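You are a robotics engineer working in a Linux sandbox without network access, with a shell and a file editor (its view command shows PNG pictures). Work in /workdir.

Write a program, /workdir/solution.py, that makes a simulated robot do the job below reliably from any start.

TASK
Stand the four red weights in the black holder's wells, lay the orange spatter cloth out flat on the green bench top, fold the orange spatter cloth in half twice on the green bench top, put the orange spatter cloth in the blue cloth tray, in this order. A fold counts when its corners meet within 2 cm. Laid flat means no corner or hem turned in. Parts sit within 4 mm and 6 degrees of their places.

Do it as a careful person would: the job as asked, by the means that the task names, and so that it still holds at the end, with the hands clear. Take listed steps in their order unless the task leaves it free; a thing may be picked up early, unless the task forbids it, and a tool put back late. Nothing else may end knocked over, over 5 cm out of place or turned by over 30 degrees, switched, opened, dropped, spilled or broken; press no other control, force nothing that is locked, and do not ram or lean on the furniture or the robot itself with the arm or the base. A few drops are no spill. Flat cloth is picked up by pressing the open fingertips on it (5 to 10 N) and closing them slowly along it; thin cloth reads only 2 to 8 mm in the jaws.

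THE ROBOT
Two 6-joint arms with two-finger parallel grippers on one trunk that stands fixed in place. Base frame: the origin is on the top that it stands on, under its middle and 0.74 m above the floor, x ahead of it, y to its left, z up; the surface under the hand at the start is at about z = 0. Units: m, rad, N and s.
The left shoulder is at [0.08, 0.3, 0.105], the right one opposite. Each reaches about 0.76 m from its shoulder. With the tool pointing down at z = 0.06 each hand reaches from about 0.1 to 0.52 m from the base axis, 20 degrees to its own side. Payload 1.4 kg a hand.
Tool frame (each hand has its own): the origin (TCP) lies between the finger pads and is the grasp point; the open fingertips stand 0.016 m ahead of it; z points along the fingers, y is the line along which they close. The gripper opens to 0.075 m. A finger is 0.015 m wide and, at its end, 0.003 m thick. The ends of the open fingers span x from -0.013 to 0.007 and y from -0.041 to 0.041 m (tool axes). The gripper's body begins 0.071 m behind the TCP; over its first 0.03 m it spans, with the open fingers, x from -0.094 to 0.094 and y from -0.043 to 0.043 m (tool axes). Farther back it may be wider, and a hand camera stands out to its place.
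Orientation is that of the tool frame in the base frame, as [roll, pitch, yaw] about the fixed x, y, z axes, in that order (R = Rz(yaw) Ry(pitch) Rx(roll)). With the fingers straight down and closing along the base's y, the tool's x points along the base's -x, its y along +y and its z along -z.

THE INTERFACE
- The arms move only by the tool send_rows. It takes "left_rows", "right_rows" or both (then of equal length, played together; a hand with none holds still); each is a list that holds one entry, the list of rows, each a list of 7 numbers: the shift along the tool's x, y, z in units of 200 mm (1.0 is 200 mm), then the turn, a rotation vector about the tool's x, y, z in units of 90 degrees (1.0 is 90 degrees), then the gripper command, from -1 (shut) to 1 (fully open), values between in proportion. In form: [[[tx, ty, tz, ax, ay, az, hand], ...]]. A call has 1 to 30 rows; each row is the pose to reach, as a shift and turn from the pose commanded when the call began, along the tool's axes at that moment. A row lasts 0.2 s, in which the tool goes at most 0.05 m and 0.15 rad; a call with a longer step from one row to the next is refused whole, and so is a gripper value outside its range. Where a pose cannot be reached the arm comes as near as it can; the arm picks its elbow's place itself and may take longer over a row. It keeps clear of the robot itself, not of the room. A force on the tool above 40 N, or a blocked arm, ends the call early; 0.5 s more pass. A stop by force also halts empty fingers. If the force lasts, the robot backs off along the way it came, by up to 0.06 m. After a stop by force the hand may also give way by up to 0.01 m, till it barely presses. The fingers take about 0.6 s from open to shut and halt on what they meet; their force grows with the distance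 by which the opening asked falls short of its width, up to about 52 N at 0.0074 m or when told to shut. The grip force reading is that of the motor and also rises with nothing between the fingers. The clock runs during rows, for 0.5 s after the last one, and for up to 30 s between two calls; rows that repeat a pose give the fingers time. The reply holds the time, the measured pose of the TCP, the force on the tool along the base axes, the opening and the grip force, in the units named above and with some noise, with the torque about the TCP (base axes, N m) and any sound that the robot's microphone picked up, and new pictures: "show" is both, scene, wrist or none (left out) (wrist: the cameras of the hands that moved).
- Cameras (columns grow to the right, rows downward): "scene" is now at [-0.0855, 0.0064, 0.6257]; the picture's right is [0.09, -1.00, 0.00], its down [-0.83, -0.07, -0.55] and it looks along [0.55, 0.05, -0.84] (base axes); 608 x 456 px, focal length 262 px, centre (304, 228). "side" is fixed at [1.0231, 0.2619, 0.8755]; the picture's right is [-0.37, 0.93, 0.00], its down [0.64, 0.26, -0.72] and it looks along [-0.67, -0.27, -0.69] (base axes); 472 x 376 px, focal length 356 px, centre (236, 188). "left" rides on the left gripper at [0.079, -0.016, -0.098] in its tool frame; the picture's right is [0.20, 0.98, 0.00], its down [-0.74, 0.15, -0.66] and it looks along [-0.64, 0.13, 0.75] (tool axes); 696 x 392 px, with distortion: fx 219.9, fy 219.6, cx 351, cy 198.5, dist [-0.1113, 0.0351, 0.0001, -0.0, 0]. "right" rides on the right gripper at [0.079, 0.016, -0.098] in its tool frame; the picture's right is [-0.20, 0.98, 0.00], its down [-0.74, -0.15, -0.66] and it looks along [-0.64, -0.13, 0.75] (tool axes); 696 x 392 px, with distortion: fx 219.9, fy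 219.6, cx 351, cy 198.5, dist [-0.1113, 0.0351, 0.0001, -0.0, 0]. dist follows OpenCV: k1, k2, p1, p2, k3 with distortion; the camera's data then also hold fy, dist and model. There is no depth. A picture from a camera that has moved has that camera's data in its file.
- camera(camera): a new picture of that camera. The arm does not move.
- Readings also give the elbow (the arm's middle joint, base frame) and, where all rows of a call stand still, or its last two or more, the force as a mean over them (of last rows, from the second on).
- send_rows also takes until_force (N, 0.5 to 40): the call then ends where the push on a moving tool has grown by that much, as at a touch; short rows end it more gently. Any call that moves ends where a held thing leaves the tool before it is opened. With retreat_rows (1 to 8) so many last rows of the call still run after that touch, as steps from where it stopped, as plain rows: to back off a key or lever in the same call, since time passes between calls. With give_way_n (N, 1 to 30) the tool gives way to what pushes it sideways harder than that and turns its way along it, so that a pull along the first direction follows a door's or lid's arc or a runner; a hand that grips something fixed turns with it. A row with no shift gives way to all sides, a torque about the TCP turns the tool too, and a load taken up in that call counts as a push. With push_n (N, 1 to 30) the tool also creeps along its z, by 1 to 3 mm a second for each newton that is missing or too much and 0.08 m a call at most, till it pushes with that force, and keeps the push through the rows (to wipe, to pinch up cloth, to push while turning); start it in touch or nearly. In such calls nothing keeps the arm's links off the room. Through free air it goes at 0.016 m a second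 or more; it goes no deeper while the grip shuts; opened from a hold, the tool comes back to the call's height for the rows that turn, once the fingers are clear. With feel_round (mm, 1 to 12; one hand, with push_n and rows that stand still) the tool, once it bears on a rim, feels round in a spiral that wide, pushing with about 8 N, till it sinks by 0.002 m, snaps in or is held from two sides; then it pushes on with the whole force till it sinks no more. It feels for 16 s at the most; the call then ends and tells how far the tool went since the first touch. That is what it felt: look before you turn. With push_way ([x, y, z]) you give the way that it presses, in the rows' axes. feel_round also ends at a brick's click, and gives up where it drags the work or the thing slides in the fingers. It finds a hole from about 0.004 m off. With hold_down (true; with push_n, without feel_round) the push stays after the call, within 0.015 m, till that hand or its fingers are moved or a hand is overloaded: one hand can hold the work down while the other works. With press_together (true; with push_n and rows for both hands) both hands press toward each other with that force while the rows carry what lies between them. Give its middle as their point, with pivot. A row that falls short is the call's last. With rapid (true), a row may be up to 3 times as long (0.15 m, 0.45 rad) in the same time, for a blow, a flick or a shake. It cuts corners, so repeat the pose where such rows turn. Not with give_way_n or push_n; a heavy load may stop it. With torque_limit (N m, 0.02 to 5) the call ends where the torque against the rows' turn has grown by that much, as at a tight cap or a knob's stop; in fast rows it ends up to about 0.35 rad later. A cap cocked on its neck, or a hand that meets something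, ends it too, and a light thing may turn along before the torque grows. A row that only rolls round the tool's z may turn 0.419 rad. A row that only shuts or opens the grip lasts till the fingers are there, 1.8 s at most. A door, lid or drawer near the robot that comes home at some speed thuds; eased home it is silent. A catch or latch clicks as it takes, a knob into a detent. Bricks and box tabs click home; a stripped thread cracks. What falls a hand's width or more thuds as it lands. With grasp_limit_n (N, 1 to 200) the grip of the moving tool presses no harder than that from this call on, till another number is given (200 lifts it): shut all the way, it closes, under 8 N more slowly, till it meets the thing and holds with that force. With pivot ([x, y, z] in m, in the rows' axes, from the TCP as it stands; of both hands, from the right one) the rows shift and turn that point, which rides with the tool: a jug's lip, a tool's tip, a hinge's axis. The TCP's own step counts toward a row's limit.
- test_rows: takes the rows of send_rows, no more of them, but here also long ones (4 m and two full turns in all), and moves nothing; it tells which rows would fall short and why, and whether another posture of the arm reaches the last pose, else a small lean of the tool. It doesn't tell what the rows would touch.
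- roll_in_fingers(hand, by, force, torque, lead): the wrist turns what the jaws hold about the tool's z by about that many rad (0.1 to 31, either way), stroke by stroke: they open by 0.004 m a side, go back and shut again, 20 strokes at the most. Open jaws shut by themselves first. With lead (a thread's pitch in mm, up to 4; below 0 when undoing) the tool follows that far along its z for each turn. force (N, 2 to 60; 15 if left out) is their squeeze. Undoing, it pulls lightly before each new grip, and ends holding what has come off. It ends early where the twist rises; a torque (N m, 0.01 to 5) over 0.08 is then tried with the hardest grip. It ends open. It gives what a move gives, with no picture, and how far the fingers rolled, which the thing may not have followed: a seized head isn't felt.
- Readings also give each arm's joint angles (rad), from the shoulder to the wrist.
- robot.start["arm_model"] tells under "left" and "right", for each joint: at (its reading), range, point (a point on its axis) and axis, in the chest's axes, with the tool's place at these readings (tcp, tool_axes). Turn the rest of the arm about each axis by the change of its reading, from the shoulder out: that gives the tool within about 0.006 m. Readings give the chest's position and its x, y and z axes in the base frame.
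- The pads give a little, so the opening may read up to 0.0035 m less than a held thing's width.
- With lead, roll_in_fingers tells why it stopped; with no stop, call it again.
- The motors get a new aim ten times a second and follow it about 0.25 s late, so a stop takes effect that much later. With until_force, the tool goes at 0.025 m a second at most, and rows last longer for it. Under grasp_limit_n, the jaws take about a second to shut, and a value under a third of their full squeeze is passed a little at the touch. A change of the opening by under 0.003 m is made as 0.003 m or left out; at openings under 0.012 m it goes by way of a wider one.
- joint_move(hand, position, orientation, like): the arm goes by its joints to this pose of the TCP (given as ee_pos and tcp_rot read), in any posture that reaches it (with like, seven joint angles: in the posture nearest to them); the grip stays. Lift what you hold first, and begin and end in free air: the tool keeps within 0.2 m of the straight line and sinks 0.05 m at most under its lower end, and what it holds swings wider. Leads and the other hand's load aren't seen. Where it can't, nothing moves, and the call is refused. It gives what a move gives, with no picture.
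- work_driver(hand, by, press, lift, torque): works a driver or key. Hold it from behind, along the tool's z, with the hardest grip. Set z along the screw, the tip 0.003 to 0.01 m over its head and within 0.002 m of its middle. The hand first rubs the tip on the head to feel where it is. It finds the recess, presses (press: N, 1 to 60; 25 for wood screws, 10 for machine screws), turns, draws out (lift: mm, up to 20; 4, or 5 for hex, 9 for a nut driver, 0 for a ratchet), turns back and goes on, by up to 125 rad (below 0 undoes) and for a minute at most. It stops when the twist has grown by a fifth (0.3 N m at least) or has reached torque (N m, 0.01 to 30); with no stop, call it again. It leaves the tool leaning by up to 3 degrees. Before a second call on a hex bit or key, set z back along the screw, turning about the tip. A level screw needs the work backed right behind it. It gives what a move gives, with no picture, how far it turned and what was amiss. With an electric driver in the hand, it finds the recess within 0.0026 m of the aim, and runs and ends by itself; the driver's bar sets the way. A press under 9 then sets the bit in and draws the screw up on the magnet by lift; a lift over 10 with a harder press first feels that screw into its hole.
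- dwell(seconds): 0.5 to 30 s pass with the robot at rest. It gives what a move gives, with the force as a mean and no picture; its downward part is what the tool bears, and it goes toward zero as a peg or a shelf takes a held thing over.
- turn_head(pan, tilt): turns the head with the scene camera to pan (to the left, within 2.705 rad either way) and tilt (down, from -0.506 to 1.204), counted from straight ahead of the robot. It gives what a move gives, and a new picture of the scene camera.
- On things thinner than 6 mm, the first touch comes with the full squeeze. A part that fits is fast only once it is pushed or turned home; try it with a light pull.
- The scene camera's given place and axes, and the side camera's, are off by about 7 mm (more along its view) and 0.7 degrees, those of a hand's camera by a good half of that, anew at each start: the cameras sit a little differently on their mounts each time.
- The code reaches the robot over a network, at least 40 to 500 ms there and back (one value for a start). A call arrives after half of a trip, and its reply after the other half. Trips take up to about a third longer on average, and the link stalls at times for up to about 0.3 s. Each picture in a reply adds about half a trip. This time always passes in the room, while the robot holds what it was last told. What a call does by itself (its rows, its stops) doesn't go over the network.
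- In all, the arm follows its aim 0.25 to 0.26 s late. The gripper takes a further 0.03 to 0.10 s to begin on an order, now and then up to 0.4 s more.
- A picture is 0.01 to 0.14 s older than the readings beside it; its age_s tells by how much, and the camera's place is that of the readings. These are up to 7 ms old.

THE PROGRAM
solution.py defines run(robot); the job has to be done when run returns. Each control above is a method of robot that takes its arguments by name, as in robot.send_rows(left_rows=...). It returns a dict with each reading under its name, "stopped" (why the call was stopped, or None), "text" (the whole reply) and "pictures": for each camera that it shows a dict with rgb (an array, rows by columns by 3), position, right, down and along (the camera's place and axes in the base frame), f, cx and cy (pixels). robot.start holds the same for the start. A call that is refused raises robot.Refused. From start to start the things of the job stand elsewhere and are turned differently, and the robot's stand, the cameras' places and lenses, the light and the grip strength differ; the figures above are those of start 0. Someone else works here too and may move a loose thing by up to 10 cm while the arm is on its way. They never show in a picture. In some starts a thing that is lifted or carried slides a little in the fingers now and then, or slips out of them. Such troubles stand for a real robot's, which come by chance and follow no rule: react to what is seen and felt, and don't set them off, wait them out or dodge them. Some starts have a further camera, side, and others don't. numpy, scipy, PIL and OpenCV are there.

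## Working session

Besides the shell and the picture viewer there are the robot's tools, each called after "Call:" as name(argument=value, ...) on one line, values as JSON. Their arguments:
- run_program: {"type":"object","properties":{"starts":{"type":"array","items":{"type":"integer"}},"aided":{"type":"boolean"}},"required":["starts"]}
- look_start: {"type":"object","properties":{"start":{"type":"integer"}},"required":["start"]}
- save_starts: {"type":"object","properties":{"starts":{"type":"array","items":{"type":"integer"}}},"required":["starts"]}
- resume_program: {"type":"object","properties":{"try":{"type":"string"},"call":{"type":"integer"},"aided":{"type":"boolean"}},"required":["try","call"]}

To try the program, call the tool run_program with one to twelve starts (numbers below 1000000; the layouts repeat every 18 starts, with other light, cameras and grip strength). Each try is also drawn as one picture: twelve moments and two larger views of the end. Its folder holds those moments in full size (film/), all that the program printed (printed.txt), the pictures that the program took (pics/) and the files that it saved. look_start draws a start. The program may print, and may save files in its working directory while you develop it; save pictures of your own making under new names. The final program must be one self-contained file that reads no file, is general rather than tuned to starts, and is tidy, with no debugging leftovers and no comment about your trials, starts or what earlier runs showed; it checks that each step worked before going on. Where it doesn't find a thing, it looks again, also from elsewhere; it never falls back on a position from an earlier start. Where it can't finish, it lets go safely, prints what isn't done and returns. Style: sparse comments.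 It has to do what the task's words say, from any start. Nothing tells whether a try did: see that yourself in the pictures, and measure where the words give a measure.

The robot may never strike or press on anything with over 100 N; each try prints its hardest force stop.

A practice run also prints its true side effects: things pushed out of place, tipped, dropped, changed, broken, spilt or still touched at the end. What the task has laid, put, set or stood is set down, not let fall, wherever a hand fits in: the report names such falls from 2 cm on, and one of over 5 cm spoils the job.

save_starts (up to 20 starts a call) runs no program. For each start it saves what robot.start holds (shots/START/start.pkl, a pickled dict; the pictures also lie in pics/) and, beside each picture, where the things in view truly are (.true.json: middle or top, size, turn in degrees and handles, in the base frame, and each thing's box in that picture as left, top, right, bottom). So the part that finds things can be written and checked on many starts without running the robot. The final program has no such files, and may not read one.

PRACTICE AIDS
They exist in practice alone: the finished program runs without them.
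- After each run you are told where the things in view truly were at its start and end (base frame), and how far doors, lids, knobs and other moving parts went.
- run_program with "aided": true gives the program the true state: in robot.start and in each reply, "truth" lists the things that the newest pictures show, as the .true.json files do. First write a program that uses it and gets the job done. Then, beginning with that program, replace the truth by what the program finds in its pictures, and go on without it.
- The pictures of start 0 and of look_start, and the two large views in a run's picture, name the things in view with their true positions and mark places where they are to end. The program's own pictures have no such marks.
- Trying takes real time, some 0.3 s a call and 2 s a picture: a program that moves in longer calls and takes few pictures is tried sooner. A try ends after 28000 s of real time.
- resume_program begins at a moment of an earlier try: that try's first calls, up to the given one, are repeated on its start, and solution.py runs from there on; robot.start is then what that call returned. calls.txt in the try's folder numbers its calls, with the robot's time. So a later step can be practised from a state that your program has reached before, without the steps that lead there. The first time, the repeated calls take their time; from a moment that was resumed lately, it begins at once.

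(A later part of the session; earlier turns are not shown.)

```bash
                    np.abs(outside(self.bench.tray, TRAY.top[0] - .006, fingers)).min(), self.bench.edge - point[0])
        return (self.hands.stance(arm, point, inward)[0] + 3 * (walls < .004)
                + sum(norm(tip - other) < .03 for other in self.missed))

    def hem_corners(self, patch):
        tips = [(tip, patch.inward(tip)) for tip, _ in patch.tips()] if patch.area > .4 * CLOTH_SIDE ** 2 else []
        options = [(self.tip_cost(self.rig.left, *a) + self.tip_cost(self.rig.right, *b) + 10 * abs(norm(a[0] - b[0]) - .405), k, a, b)
                   for k, (a, b) in enumerate(itertools.permutations(tips, 2))
                   if .36 < norm(a[0] - b[0]) < .43 and a[0][1] - b[0][1] > .3]
        return dict(zip(self.rig.arms, min(options)[2:])) if options and min(options)[0] < 2 else None

    def take_tip(self, patch):
        middle = patch.points.mean(0)
        tips = sorted(((fill - 2 * norm(tip - middle), tip, patch.inward(tip)) for tip, fill in patch.tips()),
                      key=lambda option: option[0])[:5] + [(1., middle, towards(0.))]
        options = [(rank + .15 * self.tip_cost(arm, tip, inward), arm, tip, inward) for rank, tip, inward in tips
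                   for arm in self.rig.arms]
        _, arm, tip, inward = min(options, key=lambda option: option[0])
        self.take({arm: (tip, inward)})
        return arm

    def take(self, tips, jaw=.042, depth=.024):
        """Pinches just inside each tip, as the hand's own picture shows it."""
        hands, grips = self.hands, {}
        for arm, (tip, inward) in tips.items():
            self.missed.append(tip)
            grips[arm] = self.grip_at(arm, tip, inward, depth)
        for arm, view in hands.hover(grips).items():
            tip, inward = tips[arm]
            patch = Patch(view, tip, (.11, .11))
            if not len(patch.points) or norm(patch.points - grips[arm][0]).min() > .02:
                raise Stopped('the cloth is not where it was')
            near = [(norm(other - tip), other) for other, _ in patch.tips() if patch.inward(other) @ inward > .5]
            gap, other = min(near, key=lambda option: option[0], default=(1., None))
            if gap < .03:
                grips[arm] = self.grip_at(arm, other, patch.inward(other), depth, grips[arm][1])
        hands.pinch(grips, jaw, tries=2)
        del self.missed[-len(tips):]

    def grip_at(self, arm, tip, inward, depth, axes=None):
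        point = tip + depth * inward
        if axes is not None:
            return point, axes
        _, axes, self.hands.facing[arm] = self.hands.stance(arm, point, inward)
        if axes is None:
            raise Stopped('out of reach')
        return point, axes

    def take_far_end(self, arm):
        """Lets the cloth hang from one hand and draws it out along the bench; the other hand takes its end."""
        hands, (x, y) = self.hands, self.place
        top = np.array([x + .01, y - .09 * arm.side, .52])
        hands.carry({arm: (at(.7 * arm.goal[0] + .3 * top, .22), None)})
        hands.carry({arm: (top, None)}, rest=1)
        hands.carry({arm: (np.array([x + .08, y + .42 * arm.side, .17]), -arm.side * np.pi / 2)}, rest=1)
        patch = Patch(self.rig.look())
        ends = patch.rim[(arm.goal[0][1] - patch.rim[:, 1]) * arm.side > .15]
        if not len(ends):
            raise Stopped('the end of the cloth is not to be seen')
        tip = ends[np.argmax(norm(ends - arm.goal[0][:2]))]
        self.take({self.rig.other(arm): (tip, patch.inward(tip))})

    def take_apex(self, span):
        """Lays the doubled triangle down; one hand lets go and takes the upper corner at its apex."""
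        hands, (x, y) = self.hands, self.place
        arm = min(self.rig.arms, key=lambda arm: abs(arm.base[1] - y + .03))
        hands.carry_both(x + .15, y - .02 * arm.side, .3, span)
        hands.carry_both(.25, y - .02 * arm.side, .1, span, pace=.03)
        hands.carry({arm: (np.array([.23, y + .09 * arm.side, .04]), None)})
        hands.let_go(arm)
        self.rig.park(arm)
        patch = Patch(self.rig.look(), (.4, y), (.3, .2))
        if not len(patch.rim):
            raise Stopped('the cloth is not to be seen')
        tip = patch.rim[np.argmax(patch.rim[:, 0])]
        self.take({arm: (tip, patch.inward(tip))}, jaw=.036, depth=.021)

    def lay_out(self, span):
        """Lays the hanging cloth away from the robot, so that its top drops over the edge, and slides it back."""
        hands, edge, y = self.hands, self.bench.edge, self.place[1]
        hands.carry_both(edge - .295, y, .45, span, .7, rest=2)
        hands.carry_both(edge - .265, y, .38, span, .7)
        hands.carry_both(edge + .025, y, .07, span, .7, pace=.03)
        hands.carry_both(edge + .075, y, .04, span, .7, pace=.02)
        patch = Patch(self.rig.look(), (edge - .25, y), (.24, .35))
        if patch.area < .42 * CLOTH_SIDE ** 2:
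            raise Stopped('the cloth has not opened')
        hands.let_go(*self.rig.arms)
        centre = patch.points.mean(0)
        hem = patch.rim[(np.abs(patch.rim[:, 1] - centre[1]) < .14) & (patch.rim[:, 0] < centre[0])]
        slope, x = np.polyfit(hem[:, 1] - centre[1], hem[:, 0], 1)
        yaw = np.clip(-np.arctan(slope), -.3, .3)
        sides = (patch.points[patch.points[:, 0] < x + .1] - [x, centre[1]]) @ across(towards(yaw))
        middle = [x, centre[1]] + np.percentile(sides, [1, 99]).mean() * across(towards(yaw))
        self.slide(middle + HALF * towards(yaw), yaw, CLOTH_SIDE, self.place, 0.)

    # -------- folding: lifted by its middle line, the cloth hangs with its corners together

    def fold_once(self, sheet):
        hands, grips = self.hands, {}
        for arm in self.rig.arms:
            hands.facing[arm], hands.lean[arm] = 1, 0.
            point = self.side_middle(arm, sheet.corners)
            grips[arm] = point, hands.upright(arm, point, sheet.yaw - arm.side * np.pi / 2)
        for arm, view in hands.hover(grips).items():
            grips[arm] = self.side_middle(arm, sheet.seen_by(view, np.full(2, CLOTH_SIDE), [.002, .002])), grips[arm][1]
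        centre, yaw = self.strip_place()
        hands.pinch(grips, .04, 10., tries=3)
        left, right = (grips[arm][0] for arm in self.rig.arms)
        span, middle = norm(left - right) + .01, (left + right) / 2
        hands.together(hands.abreast(at(middle + [.02, 0], .12), sheet.yaw, span, 0., .02),
                       hands.abreast(at(middle + [.05, 0], .27), 0., span, .3))
        self.lay_fold(span, centre + [0, middle[1] - sheet.centre[1]], yaw)
        self.folds = 1

    @staticmethod
    def side_middle(arm, corners):
        right, left = corners[:2].mean(0), corners[2:].mean(0)
        return (left if arm.side > 0 else right) + arm.side * .018 * unit(right - left)

    def straddle(self, centre, yaw):
        """Two hands one behind the other on a strip: the room between the arms, the far arm and its lean."""
        best = 0., None, None
        for far in self.rig.arms:
            near, out = self.rig.other(far), (HALF / 2 - .018) * towards(yaw)
            lean = next((lean for lean in np.arange(0, .55, .1) if self.hands.can_touch(far, centre + out, tool(yaw, lean))), None)
            if lean is not None and self.hands.can_touch(near, centre - out, tool(yaw, .6)):
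                a, b = (arm.links(arm.solve(self.hands.touching(point, R, .015), R)[0])[0] for arm, point, R
                        in ((far, centre + out, tool(yaw, lean)), (near, centre - out, tool(yaw, .6))))
                room = min(norm(a[3:] - b[2]).min(), norm(b[3:] - a[2]).min(), .18) - .02 * lean
                best = max(best, (room, far, lean), key=lambda option: option[0])
        return best

    def strip_place(self):
        """A place for the strip from which both hands can take it for the second fold."""
        best, y = (-1., np.array([.335, self.place[1]]), 0.), self.place[1]
        options = itertools.product((0., .08, -.08, .16, -.16), (.335, .36, .385), (0., .015, -.015, .03, -.03))
        for yaw, x, aside in sorted(options, key=lambda option: 2 * abs(option[0]) + 3 * option[1] + 2 * abs(option[2])):
            centre = np.array([x, y + aside])
            outline = cloth_outline(square(centre, yaw, (HALF, CLOTH_SIDE)), 0.)[1][:, :2]
            squeeze = max(0., .012 - self.bench.room(outline))
            if .15 - 2 * squeeze > best[0]:
                score = min(self.straddle(centre, yaw)[0], .15) - 2 * squeeze - .03 * abs(yaw)
                best = max(best, (score, centre, yaw), key=lambda option: option[0])
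            if best[0] > .147:
                break
        return best[1:]

    def fold_again(self, sheet, far, lean):
        rig, hands = self.rig, self.hands
        if far is None:
            self.folds = 0
            raise Stopped('the strip is out of reach')
        near, ahead = rig.other(far), towards(sheet.yaw)
        hands.facing, hands.lean = {far: -1, near: 1}, {far: -lean, near: .6}
        size, grips = np.array([sheet.depths.mean(), CLOTH_SIDE + .002]), {}
        for arm, hem, inside, back, R in ((far, [1, 2], -.02, .09, tool(sheet.yaw, lean)), (near, [0, 3], .014, 0., tool(sheet.yaw, .6))):
            above = hands.touching(sheet.corners[hem].mean(0) + (inside - back) * ahead, R, .04 + .3 * back)
            view = rig.go(arm, *rig.route(arm, above + [0, .1 * arm.side, .01], R), Step(above, jaw=OPEN), look=True)
            grips[arm] = sheet.seen_by(view, size, [.005, .002])[hem].mean(0) + inside * ahead, R
            rig.go(arm, Step(hands.touching(*grips[arm], .03)), rest=0)
        hands.pinch(grips, OPEN, 10., tries=3)
        span, middle = norm(grips[far][0] - grips[near][0]) + .008, (grips[far][0] + grips[near][0]) / 2
        centre = np.array([self.bench.edge - .14, np.clip(.05 * far.side, *self.bench.lane(HALF / 2 + .03))])
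        yaw, steps = sheet.yaw - far.side * np.pi / 2, []
        for share, onward, z in ((.08, 0., .1), (.35, 0., .245), (.55, .55, .26), (.75, .75, .26), (1., 1., .26)):
            hands.lean[far] = -lean + onward * (lean + .1)
            steps.append(hands.abreast(at(middle + onward * (centre - middle), z), yaw * (1 - share), span, .45 * share, .025))
        hands.together(*steps)
        self.lay_fold(span, centre, 0.)
        self.folds = 2

    def lay_fold(self, span, centre, yaw):
        """Draws the hanging halves in over the bench's edge, which keeps their hems from turning under."""
        hands, edge, ahead = self.hands, self.bench.edge, towards(yaw)
        end = centre - .09 * ahead
        y = end[1] + .3 * ahead[1]
        hands.together(*(hands.abreast([edge + x, y, z], 0., span, tilt)
                         for x, z, tilt in ((-.075, .27, .5), (.035, .25, .7), (.04, .13, .7))), rest=2)
        hands.together(hands.abreast([edge - .025, y, .05], 0., span, .7, .02),
                       hands.abreast([edge - .115, .7 * y + .3 * end[1], .035], .4 * yaw, span, .6, .02),
                       hands.abreast(at(end + .03 * ahead, .025), yaw, span, .5, .02),
                       hands.abreast(at(end, .02), yaw, span, .5, .01), rest=1)
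        self.rig.move({arm: [Step(jaw=arm.width * 2.5 + .01), Step(arm.goal[0] + at(-.03 * ahead, .008), pace=.008),
                             Step(arm.goal[0] + at(-.03 * ahead, .05))] for arm in self.rig.arms}, rest=0)

    # -------- into the tray

    def stow(self, sheet):
        """Pinches all layers near the leading side, trails the packet over the rim and smooths the ridge out again."""
        rig, hands, bench, arm = self.rig, self.hands, self.bench, self.bench.tray_arm

        def side_towards(yaw, way):
            return max((towards(yaw + k * np.pi / 2) for k in range(4)), key=lambda side: side @ way)

        def step(point, way, height, pace=.02):
            R = hands.upright(arm, point, bearing(way) - arm.side * np.pi / 2)
            return Step(hands.touching(point, R, height), R, press=0., pace=pace)

        lead = side_towards(sheet.yaw, unit(bench.tray[:2] - sheet.centre) + [0, arm.side])
        point = sheet.centre + (HALF / 2 - .062) * lead
        R = step(point, lead, 0.).R
        view = hands.hover({arm: (point, R)}, .06)[arm]
        corners = sheet.seen_by(view, np.array([sheet.depths.mean(), sheet.widths.mean()]), [.004, .004])
        point = corners.mean(0) + (np.sort((corners - corners.mean(0)) @ lead)[2:].mean() - .062) * lead
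        hands.pinch({arm: (point, R)}, OPEN, 10., tries=2, least=.0035)
        bench.survey()
        way, tray = side_towards(bench.tray[2], unit(bench.tray[:2] - point) + [0, arm.side]), bench.tray[:2]
        rig.go(arm, step(point + .02 * lead, lead, .035, .01), step(tray - .21 * way, way, .062), step(tray - .03 * way, way, .06),
               step(tray + .04 * way, way, .04), step(tray + .03 * way, way, .005, .008), Step(press=7., rows=2))
        hands.confirm([arm])
        rig.go(arm, Step(arm.goal[0] + at(.018 * way, 0), jaw=OPEN, rows=8), Step(press=0.), Step(arm.goal[0] + at(.018 * way, .06), pace=.015))
E
cat > src/7_main.py <<'E'


def run(robot):
    rig = Rig(robot)
    bench = Bench(rig)
    bench.calibrate()
    Weights(rig, bench).stand_all()
    Cloth(rig, bench).put_away()
E
python3 - <<'E'
import os; os.chdir('/workdir')
def sub(p, old, new, count=1):
    s=open(p).read(); assert old in s, (p, old); open(p,'w').write(s.replace(old,new,count))
w='src/4_weights.py'
sub(w,'''    def hand_at(self, xy, z, back=0.):
        R = tool(self.arm.heading(xy), self.lean)
        return at(xy, z) - back * R[:, 2], R

    def holding_at(self, xy, z):
        R = tool(self.arm.heading(xy), self.lean)
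        return at(xy, z) - R @ self.foot, R
''','''    def axes_at(self, xy):
        """The hand's axes, swivelled where its camera would meet the arm's base."""
        arm = self.arm
        options = [tool(arm.heading(xy) + swivel * arm.side, self.lean) for swivel in (0, -.5, .5, -1., 1., -1.4, 1.4)]
        inner = at(xy - .008 * unit(xy - arm.base), KNOB_HEIGHT)
        return next((R for R in options if arm.has_room(inner, R)), options[0])

    def hand_at(self, xy, z, back=0.):
        R = self.axes_at(xy)
        return at(xy, z) - back * R[:, 2], R

    def holding_at(self, xy, z):
        R = self.axes_at(xy)
        return at(xy, z) - R @ self.foot, R
''')
sub(w,'''        xy = fit_outlines(lambda x: [(view, disc_outline(at(x, 0), view.place))], xy, .006, (5, 3), search=10)[0]
        others = [other for other in found + near if norm(other - xy) > .03]
        rest = np.mean(self.loose(others) + [xy], 0)
        k = max(set(range(4)) - self.seated, key=lambda k: norm(wells[k] - rest))
        if self.grip(at(xy, 0)):
            self.carry(wells[k], others)
            self.seat(k)
''','''        foot = self.foot_in(view, xy)
        others = [other for other in found + near if norm(other - xy) > .03]
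        rest = np.mean(self.loose(others) + [xy], 0)
        free = [k for k in set(range(4)) - self.seated if arm.reaches(*self.hand_at(wells[k], KNOB_HEIGHT + WELL_FLOOR))]
        if not self.grip(foot):
            return
        if free:
            k = max(free, key=lambda k: norm(wells[k] - rest))
            self.carry(wells[k], others)
            self.seat(k)
        else:
            self.set_aside()

    @staticmethod
    def foot_in(view, xy):
        """A standing weight's foot; its size in the picture tells how far the outstretched arm has sagged."""
        foot = fit_outlines(lambda x: [(view, disc_outline(x, view.place))], at(xy, .003), np.array([.008, .008, .004]),
                            (6, 4, 2), search=10)[0]
        return foot + (view.place - foot) * (np.clip(foot[2], -.001, .011) - foot[2]) / (view.place[2] - foot[2])
''')
sub(w,"gap_to_path(arm.base[None], a, b) > .18\n","gap_to_path(arm.base[None], a, b) > inner\n")
sub(w,"        grid = np.mgrid","        inner = min(.18, norm(np.array([start, goal]) - arm.base).min() - .012)\n        grid = np.mgrid")
sub(w,"p + R @ self.foot, .0015, (5, 3, 2),","p + R @ self.foot, .003, (5, 3, 2),")
sub(w,'''        if count[0] >= 12 and norm(xy - well[:2]) < .0035:
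''','''        red = norm(view.on_level(np.argwhere(view.masks['red'])[:, ::-1], well[2] + DISC_HEIGHT) - xy)
        upright = ((red > DISC_RADIUS + .005) & (red < .04)).sum() < .03 * (red < .04).sum()
        if count[0] >= 12 and norm(xy - well[:2]) < .004 and upright:
''')
sub(w,'''        holder = self.bench.holder
        return np.abs((xy - holder[:2]) @ turn(UP * holder[2])[:2, :2]).max() < HOLDER.top[0] / 2 + .008''','''        return outside(self.bench.holder, HOLDER.top[0], xy) < .008''')
E
cat src/*.py > dev/sol.py; cd dev; cat > t_tips.py <<'E'
from off import *
from lay import LAY
import json,time
for s in range(18):
    st=pickle.load(open(f'../shots/{s}/start.pkl','rb')); v=View(st['pictures']['scene'])
    class R: start=st
    rig=Rig(R); b=Bench(rig); b.holder,b.tray=LAY[s]['holder'],LAY[s]['tray']; b.edge=LAY[s]['far']; b.holder_arm,b.tray_arm=rig.right,rig.left
    for a in rig.arms: a.obstacles=b.obstacles
    T=[t for f in glob.glob(f'../shots/{s}/pics/*scene*.true.json') for t in json.load(open(f))['things'] if 'spatter' in t['name']][0]
    C=np.array(T['own_corners']); c=Cloth(rig,b); P=Patch(v); got=[]
    c.take=lambda t: got.append(t); t0=time.time(); arm=c.take_tip(P); t1=time.time(); tip,inw=got[0][arm]
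    D=norm(v.on_level(v.project(C))-tip); sp=c.strip_place(); t2=time.time(); sd=c.straddle(*sp)
    print(s,'edge %.3f'%(Bench.far_edge(v)-b.edge),arm.name[0],np.round(tip,2),'corner',D.argmin(),'off %.0f'%(D.min()*1000),'cost %.2f'%c.tip_cost(arm,tip,inw),'place',np.round(c.place,3),'strip',np.round(sp[0],3),sp[1],'%.3f'%sd[0],sd[1].name[0],'%.1f'%sd[2],'cpu %.1f %.1f'%(t1-t0,t2-t1))
E
python3 t_tips.py
```

```text
0 edge -0.005 r [0.28 0.11] corner 2 off 84 cost 0.01 place [ 0.365 -0.019] strip [ 0.335 -0.019] 0.0 0.149 l 0.2 cpu 0.3 0.0
1 edge 0.027 l [0.29 0.19] corner 2 off 18 cost 0.01 place [ 0.365 -0.014] strip [ 0.335 -0.014] 0.0 0.149 l 0.2 cpu 0.7 0.0
2 edge 0.003 r [0.2  0.02] corner 2 off 11 cost 0.02 place [0.365 0.002] strip [0.335 0.017] 0.0 0.149 r 0.2 cpu 0.3 0.0
3 edge -0.013 l [0.22 0.12] corner 2 off 11 cost 0.04 place [ 0.315 -0.006] strip [ 0.335 -0.006] 0.0 0.150 l 0.2 cpu 0.1 0.0
4 edge 0.007 r [0.17 0.1 ] corner 2 off 10 cost 0.01 place [ 0.365 -0.057] strip [ 0.335 -0.057] 0.0 0.160 l 0.3 cpu 0.1 0.0
5 edge -0.013 l [ 0.09 -0.03] corner 2 off 9 cost 0.04 place [ 0.365 -0.063] strip [ 0.335 -0.063] 0.0 0.159 l 0.3 cpu 0.1 0.0
6 edge -0.001 l [0.23 0.32] corner 2 off 6 cost 0.00 place [0.365 0.172] strip [0.335 0.187] 0.16 0.136 l 0.0 cpu 3.2 1.4
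7 edge -0.015 l [0.24 0.19] corner 2 off 8 cost 0.02 place [0.365 0.001] strip [0.335 0.016] 0.0 0.149 r 0.2 cpu 0.3 0.0
8 edge 0.007 l [0.24 0.2 ] corner 2 off 42 cost 0.00 place [0.365 0.002] strip [0.335 0.017] 0.0 0.149 r 0.2 cpu 0.6 0.0
9 edge -0.003 r [0.19 0.06] corner 2 off 3 cost 0.00 place [0.365 0.002] strip [0.335 0.017] 0.0 0.149 r 0.2 cpu 0.1 0.0
10 edge -0.007 l [0.18 0.14] corner 2 off 11 cost 0.04 place [0.365 0.002] strip [0.335 0.017] 0.0 0.149 r 0.2 cpu 0.1 0.0
11 edge -0.009 r [0.15 0.07] corner 2 off 0 cost 0.02 place [ 0.315 -0.083] strip [ 0.335 -0.083] 0.0 0.171 l 0.4 cpu 0.1 0.0
12 edge -0.009 r [0.22 0.05] corner 2 off 4 cost 0.04 place [ 0.365 -0.014] strip [ 0.335 -0.014] 0.0 0.149 l 0.2 cpu 0.3 0.0
13 edge -0.003 r [0.15 0.02] corner 2 off 14 cost 0.00 place [0.365 0.002] strip [0.335 0.017] 0.0 0.149 r 0.2 cpu 0.1 0.0
14 edge 0.009 r [0.22 0.05] corner 2 off 18 cost 0.04 place [ 0.365 -0.087] strip [ 0.335 -0.087] 0.0 0.170 l 0.4 cpu 0.3 0.0
15 edge 0.001 l [0.24 0.22] corner 2 off 70 cost 0.02 place [0.365 0.002] strip [0.335 0.017] 0.0 0.149 r 0.2 cpu 0.1 0.0
16 edge -0.005 l [0.16 0.24] corner 2 off 3 cost 0.08 place [0.365 0.002] strip [0.335 0.017] 0.0 0.149 r 0.2 cpu 0.3 0.0
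17 edge -0.011 l [0.08 0.03] corner 2 off 12 cost 0.03 place [ 0.365 -0.024] strip [ 0.335 -0.024] 0.0 0.149 l 0.2 cpu 0.1 0.1
```

```bash
cd /workdir && ls . dev src && wc -l src/*.py && cat src/1_core.py
```

```text
.:
__pycache__
dev
pics
runs
shots
solution.py
src
src_old
start0
view

dev:
_state.py
build.sh
cal.pkl
cl.py
debug.py
e_c1.py
e_c10.py
e_c11.py
e_c12.py
e_c2.py
e_c3.py
e_c4.py
e_c5.py
e_c6.py
e_c7.py
e_c8.py
e_c9.py
e_cal.py
e_map.py
e_map2.py
e_w.py
kin.py
l.py
lay.py
lib0.py
mont.py
mt.py
off.py
resume.py
show.sh
sol.py
src_w_ok
t1.py
t10.py
t2.py
t3.py
t4.py
t5.py
t6.py
t7.py
t8.py
t9.py
t_col.py
t_corner.py
t_disc.py
t_grip.py
t_hand.py
t_heaps.py
t_hover.py
t_off.py
t_plan.py
t_sheet.py
t_tips.py
trace.py
truths.py
vis0.py

src:
1_core.py
2_vision.py
2_vision_cloth.py
3_setup.py
4_weights.py
5_hands.py
6_cloth.py
7_main.py
  347 src/1_core.py
  220 src/2_vision.py
   66 src/2_vision_cloth.py
  156 src/3_setup.py
  219 src/4_weights.py
  162 src/5_hands.py
  346 src/6_cloth.py
    8 src/7_main.py
 1524 total
"""Stands the weights in the holder, then spreads the cloth, folds it twice and lays it in the tray."""
import itertools
from collections import namedtuple

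import cv2
import numpy as np
from scipy.ndimage import map_coordinates
from scipy.optimize import least_squares
from scipy.spatial.transform import Rotation

UP = np.array([0., 0., 1.])
TIP = .016
OPEN = .075


class Unfinished(Exception):
    pass


class Stopped(Exception):
    pass


# ---------------------------------------------------------------- geometry

def turn(vector):
    return cv2.Rodrigues(np.asarray(vector, float))[0]


def turn_of(R):
    return Rotation.from_matrix(R).as_rotvec()


def norm(v):
    return np.linalg.norm(v, axis=-1)


def unit(v):
    return v / np.maximum(norm(v), 1e-12)[..., None]


def bearing(v):
    return np.arctan2(v[1], v[0])


def towards(angle):
    return np.array([np.cos(angle), np.sin(angle)])


def across(v):
    return np.stack([-v[..., 1], v[..., 0]], -1)


def wrap(angle):
    return (angle + np.pi) % (2 * np.pi) - np.pi


def at(xy, z):
    return np.array([xy[0], xy[1], z])


def tool(heading, lean=0., roll=0.):
    """Fingers down, leaning towards the heading and closing across it, then rolled about themselves."""
    return turn(UP * heading) @ turn([0, -lean, 0]) @ np.diag([-1., 1., -1.]) @ turn(-UP * roll)


def square(centre, yaw, size):
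    """Corners of a rectangle, anticlockwise from the near right one."""
    return centre[:2] + np.array([[-1, -1], [1, -1], [1, 1], [-1, 1]]) * np.divide(size, 2) @ turn(UP * yaw)[:2, :2].T


def outside(pose, size, points):
    """How far points lie outside a square."""
    return np.abs((points - pose[:2]) @ turn(UP * pose[2])[:2, :2]).max(-1) - size / 2


def gap_to_path(points, a, b):
    share = np.clip((points - a) @ (b - a) / max((b - a) @ (b - a), 1e-9), 0, 1)
    return norm(points - a - share[:, None] * (b - a)).min(initial=1.)


# ---------------------------------------------------------------- arms

Step = namedtuple('Step', 'p R jaw press rows pace', defaults=(None, None, None, None, 1, .04))


class Arm:
    """Kinematics of one arm, with the calibrated difference between its readings and the truth."""
    JOINTS = [0, 1, 3, 4, 5, 6]
    STIFFNESS = np.array([80., 80., 80., 20., 10., 10.])
    SAG = np.array([0., -.002, .002, -.002, 0., 0.])
    LAG, LAG_PER_REACH = np.array([.005, .004, .015, .017, .009, .01]), np.array([0., .04, 0., 0., 0., 0.])

    def __init__(self, name, start):
        model, chest = start['arm_model'][name], np.array(start['chest position'])
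        self.name, self.side = name, 1 if name == 'left' else -1
        self.home = np.array(model['at'])[self.JOINTS]
        self.low, self.high = np.array(model['range'])[self.JOINTS].T
        self.low[2] = .25
        self.points = np.array(model['point'])[self.JOINTS] + chest
        self.axes = unit(np.array(model['axis'])[self.JOINTS])
        self.tcp = np.array(model['tcp']) + chest
        self.tcp_axes = Rotation.from_matrix(np.array(model['tool_axes']).T).as_matrix()
        self.base = self.points[0, :2]
        self.home_jacobian = self.chain(self.posture(at(self.base + [.34, 0], .1)))[2][:3]
        self.error = np.zeros(9)
        self.way = np.zeros(6)
        self.jaw, self.press = OPEN, 0.
        self.obstacles = []
        self.read(start)
        self.rebase()
        camera = start['pictures'][name]
        p, R = self.reading
        self.lens_turn = Rotation.from_matrix(np.array([camera[k] for k in ('right', 'down', 'along')]) @ R).as_matrix()
        self.lens_place = R.T @ (camera['position'] - p)

    def posture(self, p):
        return np.array([bearing(p[:2] - self.base) * self.axes[0, 2], .4, 1.45, 1.2, 1.57, 0.])

    def links(self, q):
        R, t, points, axes = np.eye(3), np.zeros(3), [], []
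        for axis, point, angle in zip(self.axes, self.points, q - self.home):
            points.append(R @ point + t)
            axes.append(R @ axis)
            Q = turn(axis * angle)
            t, R = t + R @ (point - Q @ point), R @ Q
        return np.array(points), np.array(axes), R @ self.tcp + t, R @ self.tcp_axes

    def chain(self, q):
        points, axes, p, R = self.links(q)
        return p, R, np.vstack([np.cross(axes, p - points).T, axes.T])

    def true(self, q, error=None):
        error = self.error if error is None else error
        p, R, J = self.chain(q + error[:6])
        return p + error[6:9] - self.home_jacobian @ error[:6], R, J

    def solve(self, p, R, q=None, margin=.07, model=None):
        """Joint readings that put the tool at a pose, or as near as they can, and the miss."""
        q = self.posture(p) if q is None else q
        low, high = self.low + margin, self.high - margin
        for _ in range(25):
            now, axes, J = (model or self.true)(q)
            miss = np.r_[p - now, .1 * turn_of(R @ axes.T)]
            if norm(miss) < 5e-5:
                break
            J[3:] *= .1
            pull = J.T @ miss
            J[:, ((q <= low) & (pull < 0)) | ((q >= high) & (pull > 0))] = 0
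            change = J.T @ np.linalg.solve(J @ J.T + 2e-5 * np.eye(6), miss)
            q = np.clip(q + change / max(1., 2 * np.abs(change).max()), low, high)
            if norm(change) < 1e-4:
                break
        return q, norm(miss)

    def has_room(self, p, R):
        """Whether the wrist and the camera keep off the head's pole, the arm's base and the things on the bench."""
        lens, wrist = p + R @ self.lens_place, p - .1 * R[:, 2]
        if min(norm(lens[:2]), norm((p - .185 * R[:, 2])[:2])) < .085:
            return False
        if any(lens[2] < height + .03 and outside(pose, size, lens[:2]) < .02 for pose, size, height in self.obstacles):
            return False
        return p[2] > .2 or norm(lens[:2] - self.base) > .1 and norm(wrist[:2] - self.base) > .115

    def reaches(self, p, R):
        return self.has_room(p, R) and self.solve(p, R)[1] < 5e-4

    def heading(self, p):
        return bearing(p[:2] - self.base)

    def least_lean(self, points, heading=None, start=0., roll=0.):
        for lean in np.arange(start, 1.9, .07):
            if all(self.reaches(p, tool(self.heading(p) if heading is None else heading, lean, roll)) for p in points):
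                return lean
        return None

    def read(self, reply):
        self.reading = (np.array(reply[self.name + '_ee_pos']),
                        Rotation.from_euler('xyz', reply[self.name + '_tcp_rot']).as_matrix())
        angles = np.array(reply[self.name + '_joint angles'])[self.JOINTS]
        self.q = self.solve(*self.reading, angles, -.1, self.chain)[0]
        self.width = reply[self.name + '_width']
        self.force = np.array(reply.get(self.name + '_mean force', reply[self.name + '_contact_force']))

    def rebase(self):
        self.aim, self.goal_q, self.press = self.reading, self.q, 0.

    @property
    def pose(self):
        return self.true(self.q)[:2]

    @property
    def goal(self):
        return self.true(self.goal_q)[:2]

    def command(self, p, R, press):
        """The pose to ask for, so that the soft joints come to rest at p, R and press down."""
        q = self.solve(p, R, self.goal_q, .03)[0]
        self.way = np.clip(self.way + (q - self.goal_q) / .003, -1, 1)
        self.goal_q, self.press = q, press
        bend = -press * self.chain(q)[2][2] / self.STIFFNESS
        lag = self.LAG + self.LAG_PER_REACH * norm(p[:2] - self.base)
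        return self.chain(np.clip(q + self.SAG + lag * self.way + bend, self.low, self.high))[:2]


class Rig:
    """Both arms and the cameras; moves are given in true base coordinates."""

    def __init__(self, robot):
        self.robot = robot
        self.left, self.right = self.arms = [Arm(name, robot.start) for name in ('left', 'right')]
        self.scene_error = np.zeros(6)
        self.views = {}

    def call(self, name, **arguments):
        reply = getattr(self.robot, name)(**arguments)
        for arm in self.arms:
            if arm.name + '_ee_pos' in reply:
                arm.read(reply)
        self.views = {arm: View(reply['pictures'][arm.name], arm) for arm in self.arms
                      if arm.name in reply.get('pictures', {})}
        return reply

    def look(self, arm=None):
        picture = self.call('camera', camera=arm.name if arm else 'scene')['pictures']
        return self.views[arm] if arm else View(picture['scene']).corrected(self.scene_error)

    def anchor(self, arm, p, R):
        """A move by the joints, after which the commanded pose is known again."""
        q = arm.solve(p, R)[0]
        aim = arm.chain(q)[:2]
        self.call('joint_move', hand=arm.name, position=aim[0].tolist(),
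                  orientation=Rotation.from_matrix(aim[1]).as_euler('xyz').tolist(),
                  like=np.insert(q, 2, 0.).tolist())
        arm.aim, arm.goal_q, arm.press = aim, q, 0.

    def move(self, plans, look=False, rest=1):
        """Plays one list of steps for each arm, together."""
        tracks = {arm: [] for arm in plans}
        for steps in zip(*plans.values()):
            legs, count = [], 1
            for arm, step in zip(plans, steps):
                p, R = arm.goal
                shift = np.zeros(3) if step.p is None else step.p - p
                twist = np.zeros(3) if step.R is None else turn_of(step.R @ R.T)
                legs.append((arm, step, p, R, shift, twist, arm.jaw, arm.press))
                count = max(count, step.rows, int(np.ceil(max(norm(shift) / step.pace, norm(twist) / .12))))
            for arm, step, p, R, shift, twist, jaw, press in legs:
                arm.jaw = jaw if step.jaw is None else step.jaw
                end = press if step.press is None else step.press
                for share in np.arange(1, count + 1) / count:
                    pose = arm.command(p + share * shift, turn(share * twist) @ R, press + share * (end - press))
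                    tracks[arm].append((*pose, jaw + share * (arm.jaw - jaw) if step.rows > 1 else arm.jaw))
        self.play(tracks, look, rest)

    def go(self, arm, *steps, **options):
        self.move({arm: steps}, **options)
        return self.views.get(arm)

    def play(self, tracks, look, rest):
        rows, last = [], [arm.aim for arm in tracks]
        for row in zip(*tracks.values()):
            twists = [turn_of(new[1] @ old[1].T) for old, new in zip(last, row)]
            parts = int(max(max(norm(new[0] - old[0]) / .049, norm(twist) / .148)
                            for old, new, twist in zip(last, row, twists))) + 1
            rows += [[(old[0] + share * (new[0] - old[0]), turn(share * twist) @ old[1], new[2])
                      for old, new, twist in zip(last, row, twists)] for share in np.arange(1, parts + 1) / parts]
            last = row
        rows += rows[-1:] * rest
        while rows:
            count = 1
            while count < min(30, len(rows)) and all(
                    norm(turn_of(arm.aim[1].T @ row[1])) < 2.9 for arm, row in zip(tracks, rows[count])):
                count += 1
            batch, rows, arguments = rows[:count], rows[count:], {}
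            for i, arm in enumerate(tracks):
                p, R = arm.aim
                arguments[arm.name + '_rows'] = [[
                    [*(R.T @ (row[i][0] - p) / .2).tolist(), *(turn_of(R.T @ row[i][1]) / (np.pi / 2)).tolist(),
                     float(np.clip(2 * row[i][2] / OPEN - 1, -1, 1))] for row in batch]]
            reply = self.call('send_rows', show='wrist' if look and not rows else 'none', **arguments)
            for i, arm in enumerate(tracks):
                arm.aim = batch[-1][i][:2]
            self.check(reply, tracks)

    @staticmethod
    def check(reply, arms):
        reason = reply['stopped'] or next((key for key in reply if 'out of reach' in key), None)
        if reason:
            for arm in arms:
                arm.rebase()
            raise Stopped(reason)

    def grip(self, arms, jaws, force):
        """Works the fingers alone; a new force makes shut fingers squeeze afresh."""
        rows = [[[0.] * 6 + [2 * jaw / OPEN - 1] for jaw in jaws]]
        for arm in arms:
            arm.jaw = jaws[-1]
        self.check(self.call('send_rows', show='none', grasp_limit_n=force, **{arm.name + '_rows': rows for arm in arms}), arms)

    def other(self, arm):
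        return self.right if arm is self.left else self.left

    def park_step(self, arm, heading=1.45):
        heading *= arm.side
        return Step(at(arm.base + .28 * towards(heading), .14), tool(heading, .2), press=0.)

    def route(self, arm, p, R, height=.13):
        """Steps that rise, swing round the arm's base at a safe height and come down to a pose."""
        now, axes = arm.goal
        steps = []
        for share in (0, .25, .5, .75, 1):
            heading = arm.heading(now) + share * wrap(arm.heading(p) - arm.heading(now))
            reach = norm(now[:2] - arm.base) * (1 - share) + norm(p[:2] - arm.base) * share
            point = at(arm.base + reach * towards(heading), max(height, now[2] + share * (p[2] - now[2])))
            ends = [turn(UP * (heading - arm.heading(x))) @ Q for x, Q in ((now, axes), (p, R))]
            rolls = [arm.solve(x, Q)[0][5] for x, Q in ((now, axes), (p, R))]
            spin = -arm.axes[5] @ arm.tcp_axes[:, 2] * (rolls[0] - rolls[1])
            twist = turn_of(ends[1] @ turn(-UP * spin) @ ends[0].T)
            Q = turn(share * twist) @ ends[0] @ turn(UP * spin * share)
            for lean in np.arange(0, .8, .1):
                leant = turn(lean * at(-across(towards(heading)), 0)) @ Q
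                if arm.reaches(point, leant):
                    Q = leant
                    break
            steps.append(Step(point, Q, press=0.))
        return steps + [Step(p, R)]

    def park(self, *arms, heading=1.45):
        try:
            self.move({arm: self.route(arm, *self.park_step(arm, heading)[:2]) for arm in arms}, rest=0)
        except Stopped:
            for arm in arms:
                self.recover(arm)
                self.anchor(arm, *self.park_step(arm, heading)[:2])

    def recover(self, arm, let_go=True):
        """Rises and takes a known pose, after a call that changed the commanded one."""
        for _ in range(3):
            arm.rebase()
            p = arm.goal[0]
            try:
                self.go(arm, Step(jaw=max(arm.jaw, .045) if let_go else None, rows=4), Step(at(p, max(p[2], .1))))
                break
            except Stopped:
                pass
        self.anchor(arm, *arm.goal)
```

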